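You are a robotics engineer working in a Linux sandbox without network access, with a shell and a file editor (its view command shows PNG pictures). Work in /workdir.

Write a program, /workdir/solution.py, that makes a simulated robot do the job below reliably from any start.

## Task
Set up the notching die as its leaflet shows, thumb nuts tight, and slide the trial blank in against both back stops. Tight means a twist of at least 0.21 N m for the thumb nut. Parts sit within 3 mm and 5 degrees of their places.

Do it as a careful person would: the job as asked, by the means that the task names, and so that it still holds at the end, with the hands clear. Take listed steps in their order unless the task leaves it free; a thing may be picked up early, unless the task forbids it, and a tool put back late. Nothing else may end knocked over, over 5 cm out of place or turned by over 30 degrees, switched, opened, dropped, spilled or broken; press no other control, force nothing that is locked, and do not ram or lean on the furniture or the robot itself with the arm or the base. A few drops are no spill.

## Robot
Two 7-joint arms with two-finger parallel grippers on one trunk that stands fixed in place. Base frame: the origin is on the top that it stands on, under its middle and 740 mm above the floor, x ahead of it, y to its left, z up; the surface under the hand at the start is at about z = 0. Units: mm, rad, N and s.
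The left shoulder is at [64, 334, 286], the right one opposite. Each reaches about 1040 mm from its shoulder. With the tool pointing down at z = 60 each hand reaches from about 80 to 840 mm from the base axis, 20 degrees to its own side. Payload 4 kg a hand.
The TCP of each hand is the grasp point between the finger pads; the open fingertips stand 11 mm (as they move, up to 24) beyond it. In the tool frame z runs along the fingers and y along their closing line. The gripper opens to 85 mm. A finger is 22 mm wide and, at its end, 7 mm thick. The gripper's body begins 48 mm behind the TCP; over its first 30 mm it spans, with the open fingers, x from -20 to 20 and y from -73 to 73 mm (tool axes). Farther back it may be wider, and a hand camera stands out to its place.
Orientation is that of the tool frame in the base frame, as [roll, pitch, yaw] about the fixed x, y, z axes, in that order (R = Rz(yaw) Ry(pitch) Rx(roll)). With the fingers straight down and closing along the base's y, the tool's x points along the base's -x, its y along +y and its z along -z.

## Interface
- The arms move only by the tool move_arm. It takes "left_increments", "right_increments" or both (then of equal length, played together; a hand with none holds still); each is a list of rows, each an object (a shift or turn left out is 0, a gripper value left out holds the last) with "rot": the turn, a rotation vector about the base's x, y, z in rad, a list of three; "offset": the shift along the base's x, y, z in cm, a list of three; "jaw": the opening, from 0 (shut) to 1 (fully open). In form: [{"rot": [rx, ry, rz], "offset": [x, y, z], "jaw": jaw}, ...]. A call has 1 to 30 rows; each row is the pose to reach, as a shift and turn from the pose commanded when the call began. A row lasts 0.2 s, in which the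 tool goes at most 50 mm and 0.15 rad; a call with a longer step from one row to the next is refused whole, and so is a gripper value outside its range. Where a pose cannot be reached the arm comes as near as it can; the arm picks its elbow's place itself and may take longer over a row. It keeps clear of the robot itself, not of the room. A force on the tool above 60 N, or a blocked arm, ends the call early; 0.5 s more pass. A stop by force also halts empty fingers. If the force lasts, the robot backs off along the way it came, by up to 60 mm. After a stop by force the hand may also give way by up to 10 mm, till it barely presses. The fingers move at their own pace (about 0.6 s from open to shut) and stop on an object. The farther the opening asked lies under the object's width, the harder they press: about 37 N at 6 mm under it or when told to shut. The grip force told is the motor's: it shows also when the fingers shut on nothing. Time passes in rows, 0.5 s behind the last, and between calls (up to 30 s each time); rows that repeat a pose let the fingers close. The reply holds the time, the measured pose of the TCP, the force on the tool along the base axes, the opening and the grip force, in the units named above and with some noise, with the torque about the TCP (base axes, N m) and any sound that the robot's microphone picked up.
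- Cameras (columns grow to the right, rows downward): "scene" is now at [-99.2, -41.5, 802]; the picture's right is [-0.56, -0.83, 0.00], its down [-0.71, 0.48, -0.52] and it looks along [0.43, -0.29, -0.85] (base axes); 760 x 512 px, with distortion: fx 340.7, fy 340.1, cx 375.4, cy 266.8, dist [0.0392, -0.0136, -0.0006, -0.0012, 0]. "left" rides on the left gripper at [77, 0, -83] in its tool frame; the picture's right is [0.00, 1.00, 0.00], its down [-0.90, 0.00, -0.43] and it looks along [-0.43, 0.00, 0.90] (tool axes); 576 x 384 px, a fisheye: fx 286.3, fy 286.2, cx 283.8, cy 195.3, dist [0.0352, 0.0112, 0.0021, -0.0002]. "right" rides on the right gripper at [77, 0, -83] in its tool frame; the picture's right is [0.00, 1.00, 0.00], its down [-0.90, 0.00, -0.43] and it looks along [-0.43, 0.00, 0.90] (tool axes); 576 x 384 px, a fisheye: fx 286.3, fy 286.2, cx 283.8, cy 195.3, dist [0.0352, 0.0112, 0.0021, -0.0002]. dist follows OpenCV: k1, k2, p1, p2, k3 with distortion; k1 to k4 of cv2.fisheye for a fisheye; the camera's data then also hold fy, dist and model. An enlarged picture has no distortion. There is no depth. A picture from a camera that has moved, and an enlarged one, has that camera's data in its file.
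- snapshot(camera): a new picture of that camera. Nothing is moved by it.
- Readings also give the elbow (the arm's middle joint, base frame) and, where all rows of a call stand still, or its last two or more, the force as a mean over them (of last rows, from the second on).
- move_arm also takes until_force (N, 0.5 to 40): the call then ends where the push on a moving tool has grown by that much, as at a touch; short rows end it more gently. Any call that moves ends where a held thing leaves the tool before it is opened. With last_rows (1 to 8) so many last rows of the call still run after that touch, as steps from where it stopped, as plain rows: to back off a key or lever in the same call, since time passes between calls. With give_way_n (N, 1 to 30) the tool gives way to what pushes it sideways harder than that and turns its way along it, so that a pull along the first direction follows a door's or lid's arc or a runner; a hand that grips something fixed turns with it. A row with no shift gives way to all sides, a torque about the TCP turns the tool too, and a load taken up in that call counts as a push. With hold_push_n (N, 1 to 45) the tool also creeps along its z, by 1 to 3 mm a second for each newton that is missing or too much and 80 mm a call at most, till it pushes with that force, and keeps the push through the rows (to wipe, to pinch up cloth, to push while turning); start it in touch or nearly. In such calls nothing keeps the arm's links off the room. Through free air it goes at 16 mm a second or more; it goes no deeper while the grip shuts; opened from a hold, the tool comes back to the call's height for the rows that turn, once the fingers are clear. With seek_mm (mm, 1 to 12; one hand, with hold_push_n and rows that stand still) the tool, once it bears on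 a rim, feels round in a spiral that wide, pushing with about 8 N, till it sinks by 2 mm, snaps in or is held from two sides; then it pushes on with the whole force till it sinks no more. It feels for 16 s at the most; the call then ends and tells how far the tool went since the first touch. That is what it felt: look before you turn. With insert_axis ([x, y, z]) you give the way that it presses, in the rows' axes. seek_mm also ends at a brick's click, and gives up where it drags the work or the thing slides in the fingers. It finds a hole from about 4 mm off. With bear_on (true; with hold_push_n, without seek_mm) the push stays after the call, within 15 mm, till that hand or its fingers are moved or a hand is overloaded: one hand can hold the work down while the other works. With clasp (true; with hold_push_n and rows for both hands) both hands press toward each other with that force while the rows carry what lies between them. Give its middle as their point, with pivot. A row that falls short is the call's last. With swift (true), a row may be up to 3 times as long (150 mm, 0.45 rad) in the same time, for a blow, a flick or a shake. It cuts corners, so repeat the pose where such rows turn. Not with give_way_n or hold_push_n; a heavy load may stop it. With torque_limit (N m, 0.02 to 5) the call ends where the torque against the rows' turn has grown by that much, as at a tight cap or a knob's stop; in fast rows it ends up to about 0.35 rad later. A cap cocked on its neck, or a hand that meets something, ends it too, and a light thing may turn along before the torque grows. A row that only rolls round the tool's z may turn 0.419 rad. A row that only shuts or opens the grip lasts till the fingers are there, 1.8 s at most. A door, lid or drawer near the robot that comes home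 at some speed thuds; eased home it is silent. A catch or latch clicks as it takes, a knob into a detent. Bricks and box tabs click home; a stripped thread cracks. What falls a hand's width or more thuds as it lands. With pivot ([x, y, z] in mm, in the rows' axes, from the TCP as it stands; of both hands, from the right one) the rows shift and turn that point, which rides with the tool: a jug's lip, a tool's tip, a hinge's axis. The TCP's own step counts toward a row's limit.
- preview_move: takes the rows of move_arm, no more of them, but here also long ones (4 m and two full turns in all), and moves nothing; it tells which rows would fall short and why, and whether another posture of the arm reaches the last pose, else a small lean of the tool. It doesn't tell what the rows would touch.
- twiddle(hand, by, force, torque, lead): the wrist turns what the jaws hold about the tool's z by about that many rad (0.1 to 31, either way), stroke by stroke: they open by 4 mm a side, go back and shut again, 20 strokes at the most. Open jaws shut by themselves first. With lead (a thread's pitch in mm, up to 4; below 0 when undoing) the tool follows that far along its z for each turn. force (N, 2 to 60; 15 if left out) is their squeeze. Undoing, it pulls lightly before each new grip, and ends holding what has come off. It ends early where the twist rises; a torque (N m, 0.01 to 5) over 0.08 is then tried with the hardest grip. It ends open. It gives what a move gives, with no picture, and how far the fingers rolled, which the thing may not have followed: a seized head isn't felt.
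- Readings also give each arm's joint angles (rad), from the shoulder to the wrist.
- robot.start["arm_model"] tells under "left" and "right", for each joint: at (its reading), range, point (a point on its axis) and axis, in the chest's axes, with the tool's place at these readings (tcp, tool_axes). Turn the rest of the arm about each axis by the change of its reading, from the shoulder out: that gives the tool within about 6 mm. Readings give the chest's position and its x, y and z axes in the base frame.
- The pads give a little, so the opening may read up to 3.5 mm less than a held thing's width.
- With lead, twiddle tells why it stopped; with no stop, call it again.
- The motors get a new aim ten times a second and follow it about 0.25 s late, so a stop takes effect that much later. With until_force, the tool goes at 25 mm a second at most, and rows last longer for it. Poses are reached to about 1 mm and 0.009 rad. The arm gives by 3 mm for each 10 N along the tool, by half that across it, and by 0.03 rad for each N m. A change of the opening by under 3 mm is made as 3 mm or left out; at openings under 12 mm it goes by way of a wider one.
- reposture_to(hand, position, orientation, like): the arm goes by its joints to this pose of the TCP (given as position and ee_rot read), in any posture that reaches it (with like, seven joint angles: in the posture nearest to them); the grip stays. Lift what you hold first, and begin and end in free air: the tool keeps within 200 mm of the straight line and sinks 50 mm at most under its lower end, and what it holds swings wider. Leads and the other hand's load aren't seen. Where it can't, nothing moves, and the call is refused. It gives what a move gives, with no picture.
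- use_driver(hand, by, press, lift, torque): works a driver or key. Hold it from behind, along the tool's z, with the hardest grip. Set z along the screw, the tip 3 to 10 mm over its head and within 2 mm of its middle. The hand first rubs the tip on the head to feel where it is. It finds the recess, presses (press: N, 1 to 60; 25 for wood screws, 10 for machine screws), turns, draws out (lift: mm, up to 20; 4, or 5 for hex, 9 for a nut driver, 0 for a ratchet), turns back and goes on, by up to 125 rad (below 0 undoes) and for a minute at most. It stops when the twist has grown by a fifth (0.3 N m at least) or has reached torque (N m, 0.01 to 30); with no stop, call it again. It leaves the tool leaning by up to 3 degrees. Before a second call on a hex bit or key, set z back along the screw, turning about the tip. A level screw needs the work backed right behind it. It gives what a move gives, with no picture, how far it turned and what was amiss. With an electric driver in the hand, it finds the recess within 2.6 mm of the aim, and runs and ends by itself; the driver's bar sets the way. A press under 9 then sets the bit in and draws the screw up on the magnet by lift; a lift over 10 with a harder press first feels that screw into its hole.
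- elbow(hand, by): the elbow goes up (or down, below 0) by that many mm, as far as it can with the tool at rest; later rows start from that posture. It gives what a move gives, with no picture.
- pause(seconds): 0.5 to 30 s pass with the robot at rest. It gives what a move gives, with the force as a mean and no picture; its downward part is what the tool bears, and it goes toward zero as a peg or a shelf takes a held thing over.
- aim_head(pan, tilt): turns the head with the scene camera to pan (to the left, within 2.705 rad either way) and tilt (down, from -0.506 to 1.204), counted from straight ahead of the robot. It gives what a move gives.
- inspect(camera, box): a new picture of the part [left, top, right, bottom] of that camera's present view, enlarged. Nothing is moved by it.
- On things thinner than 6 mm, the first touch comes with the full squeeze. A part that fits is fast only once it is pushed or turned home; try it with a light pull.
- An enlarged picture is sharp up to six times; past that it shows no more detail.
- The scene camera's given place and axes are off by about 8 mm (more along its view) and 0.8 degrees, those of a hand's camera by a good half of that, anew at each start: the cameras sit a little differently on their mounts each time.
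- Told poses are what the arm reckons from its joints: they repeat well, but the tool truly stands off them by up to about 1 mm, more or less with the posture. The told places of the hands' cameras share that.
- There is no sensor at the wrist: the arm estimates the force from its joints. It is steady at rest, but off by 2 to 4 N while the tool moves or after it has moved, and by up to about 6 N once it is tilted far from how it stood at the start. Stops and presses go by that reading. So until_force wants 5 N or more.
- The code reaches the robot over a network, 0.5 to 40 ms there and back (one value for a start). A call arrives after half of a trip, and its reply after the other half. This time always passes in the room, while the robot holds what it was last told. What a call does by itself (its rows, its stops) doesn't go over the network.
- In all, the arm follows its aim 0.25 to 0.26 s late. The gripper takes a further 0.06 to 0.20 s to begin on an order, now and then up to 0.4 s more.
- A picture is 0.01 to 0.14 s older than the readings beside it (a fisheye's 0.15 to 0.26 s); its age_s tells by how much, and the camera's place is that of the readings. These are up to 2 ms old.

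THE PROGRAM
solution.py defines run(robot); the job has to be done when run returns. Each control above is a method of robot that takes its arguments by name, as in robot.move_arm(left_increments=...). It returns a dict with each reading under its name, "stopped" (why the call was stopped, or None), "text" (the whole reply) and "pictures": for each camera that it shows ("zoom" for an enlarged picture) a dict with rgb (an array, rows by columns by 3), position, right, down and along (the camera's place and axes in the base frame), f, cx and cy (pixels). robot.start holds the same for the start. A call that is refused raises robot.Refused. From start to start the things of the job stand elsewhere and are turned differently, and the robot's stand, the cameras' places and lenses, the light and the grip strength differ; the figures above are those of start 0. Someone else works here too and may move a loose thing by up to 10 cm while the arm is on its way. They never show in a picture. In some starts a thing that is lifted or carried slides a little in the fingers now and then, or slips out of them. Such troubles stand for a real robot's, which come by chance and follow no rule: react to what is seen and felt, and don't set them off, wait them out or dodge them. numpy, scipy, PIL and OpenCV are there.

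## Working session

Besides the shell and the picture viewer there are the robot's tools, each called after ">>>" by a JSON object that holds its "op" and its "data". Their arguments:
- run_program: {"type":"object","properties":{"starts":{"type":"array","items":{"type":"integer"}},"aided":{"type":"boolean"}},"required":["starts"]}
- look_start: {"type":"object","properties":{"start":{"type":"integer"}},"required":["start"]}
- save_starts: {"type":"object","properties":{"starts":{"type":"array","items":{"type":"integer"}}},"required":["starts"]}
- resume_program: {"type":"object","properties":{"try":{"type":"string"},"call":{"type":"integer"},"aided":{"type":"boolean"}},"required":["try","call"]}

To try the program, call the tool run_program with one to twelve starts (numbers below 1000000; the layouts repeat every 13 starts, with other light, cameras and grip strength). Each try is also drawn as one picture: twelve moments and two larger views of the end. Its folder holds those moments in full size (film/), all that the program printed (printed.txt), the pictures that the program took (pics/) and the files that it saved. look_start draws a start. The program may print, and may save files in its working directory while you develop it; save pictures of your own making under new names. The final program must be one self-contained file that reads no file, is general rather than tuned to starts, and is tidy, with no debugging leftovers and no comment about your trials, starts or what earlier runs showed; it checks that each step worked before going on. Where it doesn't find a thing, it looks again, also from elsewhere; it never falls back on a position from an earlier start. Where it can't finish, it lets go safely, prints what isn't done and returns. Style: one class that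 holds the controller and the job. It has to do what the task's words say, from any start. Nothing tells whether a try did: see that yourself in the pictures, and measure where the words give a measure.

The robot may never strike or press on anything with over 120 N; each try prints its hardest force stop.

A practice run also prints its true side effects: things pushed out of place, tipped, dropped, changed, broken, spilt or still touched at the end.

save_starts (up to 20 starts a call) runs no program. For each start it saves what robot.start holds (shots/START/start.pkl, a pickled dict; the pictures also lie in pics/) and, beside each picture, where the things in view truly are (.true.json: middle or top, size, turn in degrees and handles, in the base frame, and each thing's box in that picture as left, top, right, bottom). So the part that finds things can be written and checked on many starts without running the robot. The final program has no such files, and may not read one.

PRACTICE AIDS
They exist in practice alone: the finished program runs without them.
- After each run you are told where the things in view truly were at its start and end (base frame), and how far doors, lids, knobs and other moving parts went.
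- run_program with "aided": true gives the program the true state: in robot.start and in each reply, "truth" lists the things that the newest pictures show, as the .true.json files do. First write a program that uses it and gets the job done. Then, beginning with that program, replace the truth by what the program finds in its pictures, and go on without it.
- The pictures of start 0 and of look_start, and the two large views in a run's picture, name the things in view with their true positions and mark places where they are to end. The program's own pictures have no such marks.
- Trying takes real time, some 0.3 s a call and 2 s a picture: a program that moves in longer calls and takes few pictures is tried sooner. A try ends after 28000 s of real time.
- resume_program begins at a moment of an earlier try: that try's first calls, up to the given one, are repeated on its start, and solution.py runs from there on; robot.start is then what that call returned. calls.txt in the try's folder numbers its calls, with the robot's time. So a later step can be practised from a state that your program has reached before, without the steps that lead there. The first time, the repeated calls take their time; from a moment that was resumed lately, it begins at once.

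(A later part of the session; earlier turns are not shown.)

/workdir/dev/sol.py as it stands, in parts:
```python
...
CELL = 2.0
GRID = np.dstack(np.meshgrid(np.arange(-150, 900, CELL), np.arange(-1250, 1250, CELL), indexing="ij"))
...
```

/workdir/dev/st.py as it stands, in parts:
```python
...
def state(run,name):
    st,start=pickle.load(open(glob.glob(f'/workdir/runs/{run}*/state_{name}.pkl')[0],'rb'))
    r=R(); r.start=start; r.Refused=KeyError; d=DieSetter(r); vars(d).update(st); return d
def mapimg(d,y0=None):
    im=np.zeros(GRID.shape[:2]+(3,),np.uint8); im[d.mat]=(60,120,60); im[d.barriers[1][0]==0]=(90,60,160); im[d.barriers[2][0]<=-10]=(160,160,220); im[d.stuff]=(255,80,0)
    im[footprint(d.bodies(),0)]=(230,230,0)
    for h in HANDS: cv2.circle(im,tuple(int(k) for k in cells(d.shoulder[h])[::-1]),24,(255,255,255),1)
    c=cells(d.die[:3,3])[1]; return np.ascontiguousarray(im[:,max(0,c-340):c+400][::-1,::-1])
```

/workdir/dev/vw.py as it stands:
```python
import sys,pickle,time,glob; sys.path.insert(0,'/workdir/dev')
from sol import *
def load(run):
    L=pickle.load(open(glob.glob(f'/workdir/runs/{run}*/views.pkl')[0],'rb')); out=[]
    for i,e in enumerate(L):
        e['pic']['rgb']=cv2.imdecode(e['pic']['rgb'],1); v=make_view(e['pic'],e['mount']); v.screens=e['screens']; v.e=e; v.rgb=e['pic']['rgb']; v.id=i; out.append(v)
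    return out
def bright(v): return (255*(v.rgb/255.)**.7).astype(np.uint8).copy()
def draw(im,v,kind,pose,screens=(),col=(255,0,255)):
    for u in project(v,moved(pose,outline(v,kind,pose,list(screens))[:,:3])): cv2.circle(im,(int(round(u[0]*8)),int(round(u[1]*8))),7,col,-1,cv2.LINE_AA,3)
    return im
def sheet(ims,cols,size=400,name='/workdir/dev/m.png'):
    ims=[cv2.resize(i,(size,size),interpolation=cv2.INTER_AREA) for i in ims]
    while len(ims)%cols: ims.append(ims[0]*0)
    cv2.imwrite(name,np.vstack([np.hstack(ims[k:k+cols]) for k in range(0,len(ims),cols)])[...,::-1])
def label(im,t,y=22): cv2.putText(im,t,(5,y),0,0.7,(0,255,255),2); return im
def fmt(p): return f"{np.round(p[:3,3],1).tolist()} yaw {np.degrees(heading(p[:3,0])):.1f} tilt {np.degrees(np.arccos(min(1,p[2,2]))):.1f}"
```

>>> {"op": "run_program", "data": {"starts": [172,175,176,178,179,180]}}

```text
start 172: the program ran to its end; ended at 1262 s after 464 calls; force stops 0; side effects: none; picture: runs/023_start172/film.png
truly, at the start (base frame, mm): die insert middle [121.0, -219.0, 7.0], turned -142.0 degrees; die insert middle [152.0, -376.0, 7.0], turned -33.0 degrees; die insert middle [116.0, -483.0, 7.0], turned 138.0 degrees; die insert middle [64.0, -762.0, 7.0], turned 167.0 degrees; back stop middle [283.0, -820.0, 15.0], turned -77.0 degrees; side gauge middle [538.0, -235.0, 4.0], turned 155.0 degrees; stripper bar middle [407.0, -340.0, 5.0], turned 162.0 degrees; back stop middle [284.0, -873.0, 15.0], turned -78.0 degrees; side gauge middle [432.0, -746.0, 4.0], turned -168.0 degrees; stripper bar middle [353.0, -843.0, 5.0], turned -1.0 degrees; trial blank middle [276.0, -300.0, 40.0], turned -75.0 degrees; thumb nut middle [189.0, -742.0, 8.0],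 turned 58.0 degrees; thumb nut middle [135.0, -824.0, 8.0], turned 120.0 degrees; hairpin strap middle [389.0, -95.0, 6.0], turned -90.0 degrees; hairpin strap middle [321.0, -95.0, 6.0], turned -90.0 degrees; clamping leaflet middle [547.0, 170.0, 133.0], turned -90.0 degrees
truly, at the end (base frame, mm): die insert middle [338.0, -485.0, 57.0], turned 90.0 degrees; die insert middle [339.0, -675.0, 57.0], turned -90.0 degrees; die insert middle [224.0, -485.0, 57.0], turned 91.0 degrees; die insert middle [225.0, -675.0, 57.0], turned -90.0 degrees; back stop middle [349.0, -540.0, 66.0], turned 165.0 degrees; side gauge middle [282.0, -686.0, 68.0], turned 90.0 degrees; stripper bar middle [282.0, -484.0, 77.0], turned 90.0 degrees; back stop middle [349.0, -620.0, 66.0], turned -136.0 degrees; side gauge middle [282.0, -473.0, 68.0], turned -90.0 degrees; stripper bar middle [282.0, -677.0, 77.0], turned -90.0 degrees; trial blank middle [282.0, -580.0, 65.0], turned -90.0 degrees; thumb nut middle [281.0, -473.0, 89.0], turned 111.0 degrees; thumb nut middle [281.0, -686.0, 89.0], turned 121.0 degrees; piercing die middle [206.0, 445.0, 15.0], turned -90.0 degrees
Trying again, since the nut was not gripped.
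The die is set up and the blank is in.

start 175: the program ran to its end; ended at 1313 s after 428 calls; force stops 0; side effects: none; picture: runs/023_start175/film.png
truly, at the start (base frame, mm): die insert middle [194.0, 364.0, 7.0], turned 0.0 degrees; die insert middle [126.0, 469.0, 7.0], turned 136.0 degrees; die insert middle [464.0, -21.0, 7.0], turned 123.0 degrees; die insert middle [213.0, -228.0, 7.0], turned -1.0 degrees; back stop middle [175.0, -3.0, 15.0], turned 149.0 degrees; side gauge middle [578.0, 478.0, 4.0], turned -54.0 degrees; stripper bar middle [441.0, 407.0, 5.0], turned 0.0 degrees; back stop middle [217.0, -91.0, 15.0], turned -71.0 degrees; side gauge middle [465.0, -198.0, 4.0], turned -175.0 degrees; stripper bar middle [373.0, -44.0, 5.0], turned -10.0 degrees; trial blank middle [335.0, 462.0, 40.0], turned -88.0 degrees; thumb nut middle [202.0, 102.0, 8.0], turned -150.0 degrees; thumb nut middle [194.0, 38.0, 8.0], turned 97.0 degrees; blank stand middle [350.0, 463.0, 20.0], turned -88.0 degrees; hairpin strap middle [439.0, 655.0, 6.0], turned -90.0 degrees; die leaflet middle [613.0, 150.0, 133.0], turned -90.0 degrees
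truly, at the end (base frame, mm): die insert middle [274.0, 265.0, 57.0], turned 90.0 degrees; die insert middle [388.0, 265.0, 57.0], turned 90.0 degrees; die insert middle [274.0, 75.0, 57.0], turned -90.0 degrees; back stop middle [399.0, 210.0, 66.0], turned -122.0 degrees; side gauge middle [331.0, 63.0, 68.0], turned -90.0 degrees; stripper bar middle [331.0, 267.0, 77.0], turned 90.0 degrees; back stop middle [399.0, 130.0, 66.0], turned -131.0 degrees; side gauge middle [331.0, 277.0, 68.0], turned 90.0 degrees; stripper bar middle [331.0, 74.0, 77.0], turned -90.0 degrees; trial blank middle [332.0, 171.0, 65.0], turned -90.0 degrees; thumb nut middle [331.0, 277.0, 89.0], turned -166.0 degrees; thumb nut middle [331.0, 64.0, 89.0], turned 10.0 degrees; folded work shirt middle [250.0, -602.0, 29.0], turned -89.0 degrees; clamp nut middle [236.0, 685.0, 9.0], turned 90.0 degrees; clamp nut middle [236.0, 625.0, 9.0], turned 90.0 degrees; folded work shirt middle [257.0, -599.0, 9.0], turned -91.0 degrees
The die is set up and the blank is in.

start 176: the program ran to its end; ended at 2462 s after 989 calls; force stops 0; side effects: none; picture: runs/023_start176/film.png
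truly, at the start (base frame, mm): die insert middle [219.0, -514.0, 7.0], turned 58.0 degrees; die insert middle [49.0, -441.0, 7.0], turned -150.0 degrees; die insert middle [195.0, -626.0, 7.0], turned 74.0 degrees; die insert middle [149.0, -454.0, 7.0], turned 43.0 degrees; back stop middle [223.0, -787.0, 7.0], turned 97.0 degrees; side gauge middle [438.0, -156.0, 4.0], turned 81.0 degrees; stripper bar middle [535.0, -252.0, 5.0], turned 111.0 degrees; back stop middle [80.0, -822.0, 15.0], turned -4.0 degrees; side gauge middle [379.0, -969.0, 4.0], turned -158.0 degrees; stripper bar middle [459.0, -622.0, 5.0], turned -166.0 degrees; trial blank middle [250.0, -241.0, 40.0], turned -64.0 degrees; thumb nut middle [442.0, -746.0, 8.0], turned 52.0 degrees; thumb nut middle [242.0, -717.0, 8.0], turned -126.0 degrees; stop holder middle [272.0, -824.0, 9.0], turned -85.0 degrees; hairpin strap middle [439.0, -45.0, 6.0], turned -90.0 degrees; hairpin strap middle [371.0, -45.0, 6.0], turned -90.0 degrees
truly, at the end (base frame, mm): die insert middle [388.0, -435.0, 57.0], turned 90.0 degrees; die insert middle [388.0, -625.0, 57.0], turned -90.0 degrees; die insert middle [274.0, -625.0, 57.0], turned -90.0 degrees; die insert middle [274.0, -435.0, 57.0], turned 89.0 degrees; back stop middle [399.0, -570.0, 66.0], turned -165.0 degrees; side gauge middle [332.0, -636.0, 68.0], turned 90.0 degrees; stripper bar middle [332.0, -433.0, 77.0], turned 90.0 degrees; back stop middle [399.0, -490.0, 66.0], turned 116.0 degrees; side gauge middle [332.0, -423.0, 68.0], turned 90.0 degrees; stripper bar middle [332.0, -626.0, 77.0], turned -90.0 degrees; trial blank middle [332.0, -529.0, 65.0], turned -90.0 degrees; thumb nut middle [331.0, -636.0, 89.0], turned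 17.0 degrees; thumb nut middle [331.0, -423.0, 89.0], turned -101.0 degrees; stop holder middle [272.0, -824.0, 9.0], turned -85.0 degrees; piercing die middle [256.0, 495.0, 15.0], turned -90.0 degrees
Trying again, since the stop slipped.
Trying again, since the stop does not go onto its seat.
Trying again, since the gauge slipped.
Trying again, since the gauge is not seen in the fingers.
Trying again, since the blank is not where it was.
Trying again, since the blank does not go in under the strippers.
Trying again, since the blank does not go in under the strippers.
Trying again, since the blank does not go in under the strippers.
The die is set up and the blank is in.

start 178: the program ran to its end; ended at 1249 s after 474 calls; force stops 0; side effects: none; picture: runs/023_start178/film.png
truly, at the start (base frame, mm): die insert middle [175.0, 347.0, 7.0], turned 125.0 degrees; die insert middle [130.0, 503.0, 7.0], turned 115.0 degrees; die insert middle [124.0, 151.0, 7.0], turned 97.0 degrees; die insert middle [208.0, -248.0, 7.0], turned 133.0 degrees; back stop middle [192.0, -91.0, 15.0], turned -151.0 degrees; side gauge middle [551.0, 563.0, 4.0], turned 162.0 degrees; stripper bar middle [453.0, 443.0, 5.0], turned 15.0 degrees; back stop middle [410.0, -262.0, 15.0], turned 51.0 degrees; side gauge middle [489.0, 174.0, 4.0], turned 10.0 degrees; stripper bar middle [434.0, -103.0, 5.0], turned 14.0 degrees; trial blank middle [327.0, 454.0, 40.0], turned -100.0 degrees; thumb nut middle [153.0, 31.0, 8.0], turned -158.0 degrees; thumb nut middle [304.0, -58.0, 8.0], turned 88.0 degrees; blank stand middle [342.0, 452.0, 20.0], turned -100.0 degrees; die leaflet middle [630.0, 170.0, 133.0], turned -90.0 degrees; stop holder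 middle [291.0, -165.0, 9.0], turned -90.0 degrees
truly, at the end (base frame, mm): die insert middle [388.0, 265.0, 57.0], turned 90.0 degrees; die insert middle [274.0, 75.0, 57.0], turned -90.0 degrees; die insert middle [274.0, 265.0, 57.0], turned 90.0 degrees; die insert middle [388.0, 75.0, 57.0], turned -90.0 degrees; back stop middle [399.0, 130.0, 66.0], turned -34.0 degrees; side gauge middle [331.0, 63.0, 68.0], turned 90.0 degrees; stripper bar middle [331.0, 73.0, 77.0], turned -90.0 degrees; back stop middle [399.0, 210.0, 66.0], turned 77.0 degrees; side gauge middle [331.0, 277.0, 68.0], turned -90.0 degrees; stripper bar middle [331.0, 267.0, 77.0], turned 90.0 degrees; trial blank middle [332.0, 169.0, 65.0], turned -90.0 degrees; thumb nut middle [331.0, 277.0, 89.0], turned -161.0 degrees; thumb nut middle [331.0, 64.0, 89.0], turned 53.0 degrees; folded work shirt middle [250.0, -602.0, 29.0], turned -89.0 degrees; clamp nut middle [236.0, 685.0, 9.0], turned 90.0 degrees; clamp nut middle [236.0, 625.0, 9.0], turned 90.0 degrees
The die is set up and the blank is in.

start 179: the program ran to its end; ended at 1292 s after 458 calls; force stops 0; side effects: none; picture: runs/023_start179/film.png
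truly, at the start (base frame, mm): die insert middle [149.0, 246.0, 7.0], turned 168.0 degrees; die insert middle [502.0, 522.0, 7.0], turned 51.0 degrees; die insert middle [410.0, -169.0, 7.0], turned -114.0 degrees; die insert middle [258.0, -14.0, 7.0], turned 88.0 degrees; back stop middle [201.0, -87.0, 15.0], turned -92.0 degrees; side gauge middle [583.0, 485.0, 4.0], turned -158.0 degrees; stripper bar middle [253.0, 393.0, 5.0], turned 115.0 degrees; back stop middle [268.0, -283.0, 15.0], turned -63.0 degrees; side gauge middle [441.0, -38.0, 4.0], turned -18.0 degrees; stripper bar middle [534.0, -144.0, 5.0], turned 14.0 degrees; trial blank middle [415.0, 406.0, 40.0], turned -90.0 degrees; thumb nut middle [115.0, 58.0, 8.0], turned -82.0 degrees; thumb nut middle [373.0, -105.0, 8.0], turned 108.0 degrees; blank stand middle [430.0, 406.0, 20.0], turned -90.0 degrees; stop holder middle [291.0, -165.0, 9.0], turned -90.0 degrees; die leaflet middle [626.0, 158.0, 133.0], turned -89.0 degrees
truly, at the end (base frame, mm): die insert middle [274.0, 75.0, 57.0], turned -90.0 degrees; die insert middle [388.0, 75.0, 57.0], turned -90.0 degrees; die insert middle [274.0, 265.0, 57.0], turned 90.0 degrees; die insert middle [388.0, 265.0, 57.0], turned 90.0 degrees; back stop middle [399.0, 210.0, 66.0], turned -35.0 degrees; side gauge middle [331.0, 276.0, 68.0], turned 90.0 degrees; stripper bar middle [331.0, 73.0, 77.0], turned -90.0 degrees; back stop middle [399.0, 130.0, 66.0], turned 25.0 degrees; side gauge middle [331.0, 63.0, 68.0], turned 90.0 degrees; stripper bar middle [331.0, 266.0, 77.0], turned 90.0 degrees; trial blank middle [332.0, 170.0, 65.0], turned -90.0 degrees; thumb nut middle [331.0, 277.0, 89.0], turned -113.0 degrees; thumb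 nut middle [331.0, 63.0, 89.0], turned -166.0 degrees; folded work shirt middle [250.0, -602.0, 29.0], turned -89.0 degrees; clamp nut middle [236.0, 685.0, 9.0], turned 90.0 degrees; clamp nut middle [236.0, 625.0, 9.0], turned 90.0 degrees
The die is set up and the blank is in.

start 180: the program ran to its end; ended at 1464 s after 543 calls; force stops 2, the hardest at 66 N; side effects: none; picture: runs/023_start180/film.png
truly, at the start (base frame, mm): die insert middle [460.0, -266.0, 7.0], turned 138.0 degrees; die insert middle [232.0, -48.0, 7.0], turned -6.0 degrees; die insert middle [216.0, -355.0, 7.0], turned -134.0 degrees; die insert middle [195.0, -646.0, 7.0], turned 43.0 degrees; back stop middle [225.0, -777.0, 20.0], turned -59.0 degrees; side gauge middle [599.0, -141.0, 4.0], turned 54.0 degrees; stripper bar middle [362.0, -141.0, 5.0], turned -3.0 degrees; back stop middle [317.0, -873.0, 15.0], turned 104.0 degrees; side gauge middle [421.0, -814.0, 4.0], turned 6.0 degrees; stripper bar middle [449.0, -475.0, 5.0], turned 17.0 degrees; trial blank middle [223.0, -192.0, 40.0], turned -126.0 degrees; thumb nut middle [357.0, -707.0, 8.0], turned 104.0 degrees; thumb nut middle [421.0, -600.0, 8.0], turned 101.0 degrees; stop holder middle [237.0, -796.0, 9.0], turned -59.0 degrees; hairpin strap middle [439.0, 55.0, 6.0], turned -90.0 degrees; hairpin strap middle [371.0, 55.0, 6.0], turned -90.0 degrees
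truly, at the end (base frame, mm): die insert middle [274.0, -525.0, 57.0], turned -90.0 degrees; die insert middle [274.0, -334.0, 57.0], turned 90.0 degrees; die insert middle [389.0, -334.0, 57.0], turned 90.0 degrees; die insert middle [388.0, -525.0, 57.0], turned -90.0 degrees; back stop middle [398.0, -390.0, 66.0], turned 59.0 degrees; side gauge middle [331.0, -323.0, 68.0], turned -90.0 degrees; stripper bar middle [362.0, -141.0, 5.0], turned -3.0 degrees; back stop middle [398.0, -469.0, 66.0], turned -130.0 degrees; side gauge middle [332.0, -537.0, 68.0], turned 90.0 degrees; stripper bar middle [443.0, -478.0, 5.0], turned 21.0 degrees; trial blank middle [223.0, -192.0, 40.0], turned -126.0 degrees; thumb nut middle [357.0, -707.0, 8.0], turned 104.0 degrees; thumb nut middle [421.0, -600.0, 8.0], turned 101.0 degrees; piercing die middle [256.0, 595.0, 15.0], turned -90.0 degrees; stop holder middle [237.0, -795.0, 9.0], turned -59.0 degrees
Trying again, since the gauge does not go onto its seat.
Trying again, since the gauge does not go onto its seat.
Trying again, since the gauge slipped.
Trying again, since the gauge cannot be reached.
Trying again, since the gauge cannot be reached.
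Trying again, since the gauge cannot be reached.
Trying again, since the right hand did not get through: stopped in row 2 (right hand): the arm was blocked (hand on something outside); the commanded pose is now the measured one.
Trying again, since the right hand did not get through: stopped in row 2 (right hand): the arm was blocked (hand on something outside); the commanded pose is now the measured one.
Trying again, since the right hand did not get through: stopped in row 1 (right hand): the force on the tool passed its limit at 62 N (the readings are from after the stop); the commanded pose is now the measured one.
Stopped, since the right hand did not get through: stopped in row 1 (right hand): the force on the tool passed its limit at 66 N (the readings are from after the stop); the commanded pose is now the measured one. Not done: setting the gauges, setting the strippers, setting the nuts, tightening the nuts, sliding the blank in.
```

View /workdir/runs/023_start180/film.png

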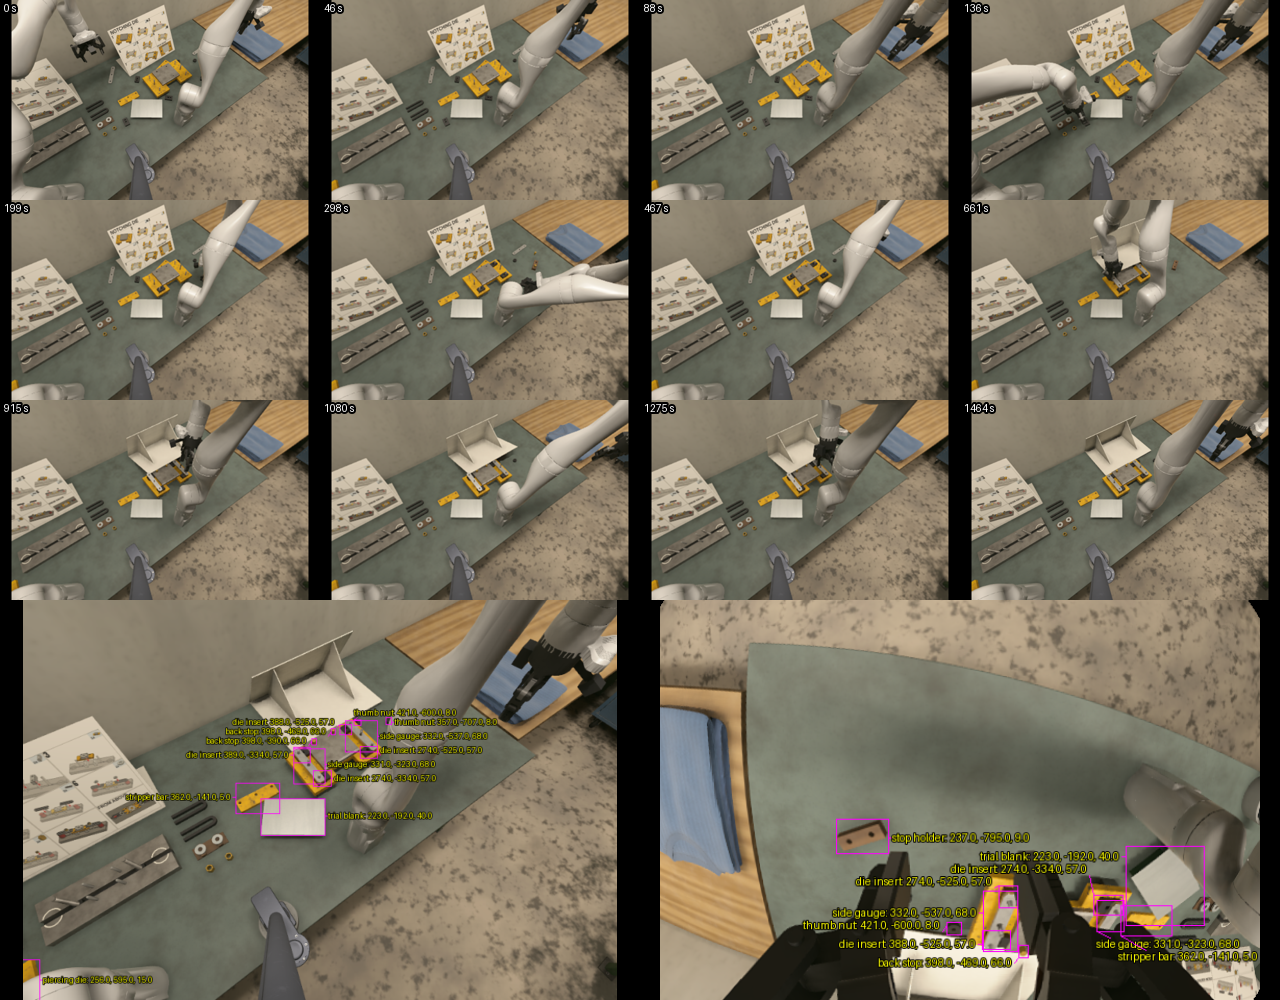

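```bash
cd /workdir/dev && grep -n -E "^(>>|<<|STATE|REFUSED)" ../runs/023_start180/trace.txt | sed -n '/STATE state_gauge/,$p' | cut -c1-200 | head -120
```

```text
324:STATE state_gauge after call 205
325:>> find gauge 
326:<< find [([422.0, -813.0, 0.0], 1.0), ([597.0, -140.0, 0.0], 1.0)]
327:>> pick gauge [422.2, -812.9, 0.0] yaw 95.9 tilt 0.0 right cost 0.31 tilt 0
340:<< pick True
341:>> put 
353:>> check_seat gauge [331.8, -537.1, 63.5] yaw -179.9 tilt 0.0 right 
356:<< check_seat [0.1, -106.8, 63.2] yaw 179.9 tilt 0.2
357:>> find gauge 
358:<< find [([597.0, -140.0, 0.0], 1.0)]
359:>> pick gauge [597.5, -140.3, 0.0] yaw 143.6 tilt 0.0 right cost 7.05 tilt 0
366:<< pick False
367:>> find gauge 
368:<< find [([599.0, -140.0, -0.0], 1.0)]
369:>> pick gauge [598.9, -140.3, -0.1] yaw 143.7 tilt 0.0 right cost 0.32 tilt 0
382:<< pick True
383:>> put 
413:<< FAIL put the gauge does not go onto its seat
414:>> recover
417:>> set_aside 
425:>> find gauge 
426:<< find [([570.0, -87.0, 3.0], 1.0)]
427:>> pick gauge [570.3, -87.4, 3.2] yaw 0.0 tilt 0.7 right cost 0.35 tilt 1
432:<< pick False
433:>> find gauge 
434:<< find [([572.0, -87.0, -0.0], 1.0)]
435:>> pick gauge [571.5, -86.9, -0.1] yaw 0.3 tilt 0.0 right cost 0.31 tilt 0
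448:<< pick True
449:>> put 
481:<< FAIL put the gauge does not go onto its seat
482:>> recover
485:>> set_aside 
492:>> find gauge 
493:<< find [([535.0, -136.0, 1.0], 1.0)]
494:>> pick gauge [535.4, -135.5, 0.9] yaw 0.0 tilt 0.4 right cost 0.34 tilt 0
507:<< pick True
508:>> put 
525:<< FAIL put the gauge slipped
526:>> recover
529:>> find gauge 
543:>> seek gauge 
544:<< seek ['[565.2, 941.7, -0.5] yaw 77.4 tilt 0.5']
545:<< find [([565.0, 942.0, -1.0], 0.74)]
546:>> bring_out gauge [565.2, 941.7, -0.5] yaw 77.4 tilt 0.5
547:<< FAIL bring_out the gauge cannot be reached
548:>> recover
550:>> find gauge 
593:>> seek gauge 
594:<< seek []
637:>> seek gauge 
638:<< seek []
685:>> seek gauge 
686:<< seek ['[292.0, 53.7, -1.1] yaw 90.4 tilt 1.5']
687:<< find [([292.0, 54.0, -1.0], 0.72)]
688:>> bring_out gauge [292.0, 53.7, -1.1] yaw 90.4 tilt 1.5
689:<< FAIL bring_out the gauge cannot be reached
690:>> recover
692:>> find gauge 
738:>> seek gauge 
739:<< seek ['[559.8, 316.6, -1.6] yaw 69.6 tilt 3.3']
740:<< find [([560.0, 317.0, -2.0], 0.83)]
741:>> bring_out gauge [559.8, 316.6, -1.6] yaw 69.6 tilt 3.3
742:<< FAIL bring_out the gauge cannot be reached
743:>> recover
745:>> find gauge 
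789:>> seek gauge 
790:<< seek ['[660.4, -511.9, 5.0] yaw 89.9 tilt 8.4']
791:<< find [([660.0, -512.0, 5.0], 0.76)]
792:>> pick gauge [660.4, -511.9, 5.0] yaw 89.9 tilt 8.4 right cost 0.46 tilt 8
795:<< FAIL pick the right hand did not get through: stopped in row 2 (right hand): the arm was blocked (hand on something outside); the commanded pose is now the measured one
796:>> recover
798:>> find gauge 
799:<< find [([660.0, -512.0, 5.0], 0.76)]
800:>> pick gauge [660.4, -511.9, 5.0] yaw 89.9 tilt 8.4 right cost 0.33 tilt 8
803:<< FAIL pick the right hand did not get through: stopped in row 2 (right hand): the arm was blocked (hand on something outside); the commanded pose is now the measured one
804:>> recover
806:>> find gauge 
807:<< find [([660.0, -512.0, 5.0], 0.76)]
808:>> pick gauge [660.4, -511.9, 5.0] yaw 89.9 tilt 8.4 right cost 0.33 tilt 8
811:<< FAIL pick the right hand did not get through: stopped in row 1 (right hand): the force on the tool passed its limit at 62 N (the readings are from after the stop); the commanded pose is now the
812:>> recover
814:>> find gauge 
815:<< find [([660.0, -512.0, 5.0], 0.76)]
816:>> pick gauge [660.4, -511.9, 5.0] yaw 89.9 tilt 8.4 right cost 0.34 tilt 8
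819:<< FAIL pick the right hand did not get through: stopped in row 1 (right hand): the force on the tool passed its limit at 66 N (the readings are from after the stop); the commanded pose is now the
820:>> recover
```

```bash
cd /workdir/dev && sed -n 354,420p ../runs/023_start180/trace.txt | cut -c1-210 | grep -v "inspect$"
```

```text
  view 55 right eye [ 409. -534.  231.]
<< check_seat [0.1, -106.8, 63.2] yaw 179.9 tilt 0.2
>> find gauge 
<< find [([597.0, -140.0, 0.0], 1.0)]
>> pick gauge [597.5, -140.3, 0.0] yaw 143.6 tilt 0.0 right cost 7.05 tilt 0
#226 t=621.5 reposture_to r n=0 p=[330.9, -537.4, 293.8] F=[0.6, -1.2, -1.0] o=35.2 q=[-0.67, 0.1, -0.0, 1.8, -0.01, 1.23, 0.66]   
#227 t=626.7 reposture_to r n=0 p=[619.8, -156.3, 350.6] F=[-0.2, 0.1, -0.8] o=35.2 q=[0.29, 0.72, -0.04, 0.66, 0.03, 1.76, 2.2]   
#228 t=629.2 reposture_to r n=0 p=[619.6, -156.7, 130.2] F=[1.8, -1.1, 0.6] o=35.2 q=[0.28, 0.81, -0.04, 1.22, 0.03, 1.12, 2.19]   
#229 t=630.2 move_arm r n=2 p=[619.6, -156.8, 130.1] F=[1.6, -1.2, 0.7] o=44.4 q=[0.28, 0.81, -0.04, 1.22, 0.03, 1.12, 2.19]   
  view 56 right eye [ 556. -113.  207.]
<< pick False
>> find gauge 
<< find [([599.0, -140.0, -0.0], 1.0)]
>> pick gauge [598.9, -140.3, -0.1] yaw 143.7 tilt 0.0 right cost 0.32 tilt 0
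#231 t=632.4 reposture_to r n=0 p=[598.4, -139.7, 130.3] F=[1.9, -1.7, -0.9] o=44.4 q=[0.31, 0.77, -0.04, 1.28, 0.04, 1.08, 2.14]   
#232 t=633.3 move_arm r n=2 p=[598.6, -139.9, 130.2] F=[1.9, -1.8, -0.9] o=44.4 q=[0.31, 0.78, -0.04, 1.28, 0.04, 1.09, 2.14]   
  view 57 right eye [536. -96. 207.]
#234 t=635.5 move_arm r n=4 p=[598.5, -139.7, 65.5] F=[1.7, -2.1, -0.2] o=44.4 q=[0.32, 0.86, -0.03, 1.35, 0.03, 0.94, 2.15]   
  view 58 right eye [535. -96. 142.]
#236 t=636.4 move_arm r n=1 p=[597.9, -140.2, 44.6] F=[1.6, -2.3, -0.7] o=44.4 q=[0.31, 0.89, -0.04, 1.36, 0.03, 0.89, 2.16]   
#237 t=638.5 move_arm r n=8 p=[598.8, -140.0, 24.9] F=[2.8, -1.8, 1.2] o=44.4 q=[0.32, 0.92, -0.03, 1.37, 0.04, 0.85, 2.14]   
#238 t=639.6 move_arm r n=1 p=[598.8, -139.9, 25.0] F=[2.1, 0.4, 0.8] o=26.0 q=[0.32, 0.92, -0.03, 1.37, 0.04, 0.85, 2.14]   
#239 t=641.4 move_arm r n=6 p=[599.1, -140.4, 44.5] F=[-1.3, 1.9, -2.9] o=26.0 q=[0.32, 0.89, -0.04, 1.36, 0.04, 0.89, 2.14]   
#240 t=642.7 move_arm r n=4 p=[598.2, -140.2, 130.4] F=[1.9, -0.8, -1.8] o=26.0 q=[0.32, 0.77, -0.03, 1.29, 0.02, 1.08, 2.15]   
<< pick True
>> put 
#241 t=644.0 reposture_to r n=0 p=[598.5, -142.0, 190.6] F=[1.2, 0.5, -1.8] o=26.0 q=[0.31, 0.71, -0.04, 1.2, 0.03, 1.23, 2.15]   
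#242 t=651.0 reposture_to r n=0 p=[331.0, -322.0, 174.9] F=[1.4, -0.5, -1.3] o=26.0 q=[0.04, 0.11, 0.02, 2.23, -0.0, 0.8, -0.02]   
#243 t=651.9 move_arm r n=2 p=[331.2, -323.1, 175.1] F=[0.3, 1.2, -1.4] o=26.0 q=[0.04, 0.11, 0.02, 2.23, -0.0, 0.8, -0.01]   
#244 t=653.0 move_arm r n=3 p=[330.8, -322.5, 164.6] F=[0.2, 0.6, -0.8] o=26.0 q=[0.05, 0.14, 0.02, 2.25, 0.01, 0.77, -0.03]   
  view 59 right eye [ 409. -320.  241.]
#246 t=654.6 move_arm r n=4 p=[332.0, -322.2, 129.2] F=[-0.4, -1.6, -2.2] o=26.0 q=[0.04, 0.23, 0.02, 2.29, -0.01, 0.64, -0.02]   
  view 60 right eye [ 412. -321.  204.]
#248 t=657.2 move_arm r n=18 p=[332.0, -322.9, 115.3] F=[0.7, -0.6, 0.2] o=26.0 q=[0.04, 0.27, 0.02, 2.31, -0.0, 0.58, -0.03] stopped in row 9 (right hand): the force on the tool changed by as much as was asked
#249 t=658.3 move_arm r n=3 p=[332.4, -322.6, 129.6] F=[1.9, 0.3, -1.0] o=26.0 q=[0.05, 0.23, 0.02, 2.29, 0.0, 0.64, -0.03]   
#250 t=659.5 move_arm r n=3 p=[331.5, -321.8, 130.0] F=[3.2, -0.5, -2.0] o=26.0 q=[0.04, 0.24, 0.02, 2.29, -0.01, 0.65, -0.02]   
  view 61 right eye [ 412. -320.  204.]
#252 t=660.8 move_arm r n=3 p=[334.2, -322.1, 130.1] F=[0.1, -0.1, -4.3] o=26.0 q=[0.05, 0.28, 0.02, 2.22, 0.0, 0.74, -0.04]   
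  view 62 right eye [ 420. -319.  198.]
#254 t=663.6 move_arm r n=18 p=[333.5, -322.4, 112.7] F=[1.1, 0.1, -1.1] o=26.0 q=[0.05, 0.32, 0.02, 2.25, 0.0, 0.66, -0.03] stopped in row 11 (right hand): the force on the tool changed by as much as was asked
#255 t=673.8 move_arm r n=3 p=[331.8, -321.6, 108.1] F=[0.6, -1.2, -2.7] o=26.0 q=[0.07, 0.31, 0.03, 2.29, 0.02, 0.6, -0.05] stopped in row 3 (right hand): it sank and bears again, or is held from two sides; th
#256 t=675.1 move_arm r n=4 p=[331.8, -321.9, 129.8] F=[1.9, -0.4, -1.6] o=26.0 q=[0.07, 0.26, 0.03, 2.26, 0.02, 0.69, -0.05]   
#257 t=676.2 move_arm r n=3 p=[333.9, -321.5, 129.9] F=[0.2, -1.0, -2.1] o=26.0 q=[0.05, 0.28, 0.02, 2.22, -0.01, 0.74, -0.02]   
  view 63 right eye [ 419. -319.  198.]
#259 t=677.6 move_arm r n=3 p=[335.4, -322.3, 128.6] F=[1.7, -0.8, -3.0] o=26.0 q=[0.05, 0.34, 0.03, 2.15, -0.0, 0.84, -0.02]   
  view 64 right eye [ 426. -319.  190.]
#261 t=680.6 move_arm r n=17 p=[335.3, -322.7, 110.8] F=[0.3, 0.5, 0.9] o=26.0 q=[0.04, 0.38, 0.02, 2.18, -0.01, 0.76, -0.01] stopped in row 11 (right hand): the force on the tool changed by as much as was aske
#262 t=689.9 move_arm r n=3 p=[333.4, -322.5, 105.5] F=[1.9, -0.7, -1.6] o=26.0 q=[0.07, 0.36, 0.03, 2.23, 0.01, 0.68, -0.05] stopped in row 3 (right hand): it sank and bears again, or is held from two sides; t
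#263 t=691.4 move_arm r n=5 p=[333.1, -322.6, 129.4] F=[0.7, -0.5, -3.1] o=26.0 q=[0.07, 0.3, 0.03, 2.2, 0.01, 0.78, -0.05]   
<< FAIL put the gauge does not go onto its seat
>> recover
#264 pause
#265 t=695.9 move_arm r n=8 p=[332.9, -322.5, 189.5] F=[1.9, 0.7, -2.8] o=26.0 q=[0.07, 0.18, 0.03, 2.1, 0.01, 1.0, -0.05]   
>> set_aside 
#266 t=699.6 reposture_to r n=0 p=[574.1, -86.7, 90.2] F=[0.8, 0.5, -1.3] o=26.0 q=[0.4, 0.94, -0.02, 1.09, -0.05, 1.28, -0.39]   
#267 t=700.5 move_arm r n=2 p=[574.4, -87.3, 91.9] F=[0.2, 0.3, -2.9] o=26.0 q=[0.4, 0.94, -0.02, 1.09, -0.05, 1.28, -0.39]   
#268 t=701.7 move_arm r n=3 p=[574.1, -87.6, 45.9] F=[1.7, -1.1, -2.7] o=26.0 q=[0.39, 1.0, -0.02, 1.13, -0.06, 1.19, -0.38]   
```

```bash
cd /workdir/dev && cat sh.py; cat st.py; ls ../runs/023_start180; ls ../runs/023_start180/film; cat ../runs/023_start180/printed.txt | head
```

```text
from vw import *
# sh.py run:i,j,k run:... [cols]
ims=[]
for a in sys.argv[1:]:
    if ':' not in a: continue
    r,ids=a.split(':'); V=load(r)
    for i in map(int,ids.split(',')):
        v=V[i]; im=bright(v); fits=v.e.get('fits',[])
        fits=[f for f in fits if f['kind']!='die' and not (f['spread'][2]==0 and f['spread'][0]==3)][-4:] if '-f' in sys.argv else []
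        for k,f in enumerate(fits[-1:]): draw(im,v,f['kind'],f['pose'],f['screens'])
        label(im,f"{r[-3:]} {v.id} "+' '.join(f"{f['share']:.2f}" for f in fits)); ims.append(im)
cols=min(len(ims),3); sheet(ims,cols,size=430)
from vw import *
from types import SimpleNamespace as R
def state(run,name):
    st,start=pickle.load(open(glob.glob(f'/workdir/runs/{run}*/state_{name}.pkl')[0],'rb'))
    r=R(); r.start=start; r.Refused=KeyError; d=DieSetter(r); vars(d).update(st); return d
def mapimg(d,y0=None):
    im=np.zeros(GRID.shape[:2]+(3,),np.uint8); im[d.mat]=(60,120,60); im[d.barriers[1][0]==0]=(90,60,160); im[d.barriers[2][0]<=-10]=(160,160,220); im[d.stuff]=(255,80,0)
    im[footprint(d.bodies(),0)]=(230,230,0)
    for h in HANDS: cv2.circle(im,tuple(int(k) for k in cells(d.shoulder[h])[::-1]),24,(255,255,255),1)
    c=cells(d.die[:3,3])[1]; return np.ascontiguousarray(im[:,max(0,c-340):c+400][::-1,::-1])
calls.txt
film
film.png
pics
printed.txt
solution.py
state_gauge.pkl
state_insert.pkl
state_stop.pkl
trace.txt
views.pkl
00_0s.png
01_46s.png
02_88s.png
03_136s.png
04_199s.png
05_298s.png
06_467s.png
07_661s.png
08_915s.png
09_1080s.png
10_1275s.png
11_1464s.png
Trying again, since the gauge does not go onto its seat.
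Trying again, since the gauge does not go onto its seat.
Trying again, since the gauge slipped.
Trying again, since the gauge cannot be reached.
Trying again, since the gauge cannot be reached.
Trying again, since the gauge cannot be reached.
Trying again, since the right hand did not get through: stopped in row 2 (right hand): the arm was blocked (hand on something outside); the commanded pose is now the measured one.
Trying again, since the right hand did not get through: stopped in row 2 (right hand): the arm was blocked (hand on something outside); the commanded pose is now the measured one.
Trying again, since the right hand did not get through: stopped in row 1 (right hand): the force on the tool passed its limit at 62 N (the readings are from after the stop); the commanded pose is now the measured one.
Stopped, since the right hand did not get through: stopped in row 1 (right hand): the force on the tool passed its limit at 66 N (the readings are from after the stop); the commanded pose is now the measured one. Not done: setting the gauges, setting the strippers, setting the nuts, tightening the nuts, sliding the blank in.
```

```bash
cd /workdir/dev && python3 sh.py 023_start180:55,56,57,59,60,61 -f && cp m.png m2.png && python3 - <<'E'
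from st import *
d=state('023_start180','gauge')
im=mapimg(d); cv2.imwrite('m3.png',cv2.resize(im,None,fx=1.6,fy=1.6,interpolation=cv2.INTER_NEAREST)); print(im.shape,d.wall,d.edge, CELL, GRID[0,0],GRID[-1,-1])
E
```

```text
(525, 740, 3) 742.0 -56.0 2.0 [ -150. -1250.] [ 898. 1248.]
```

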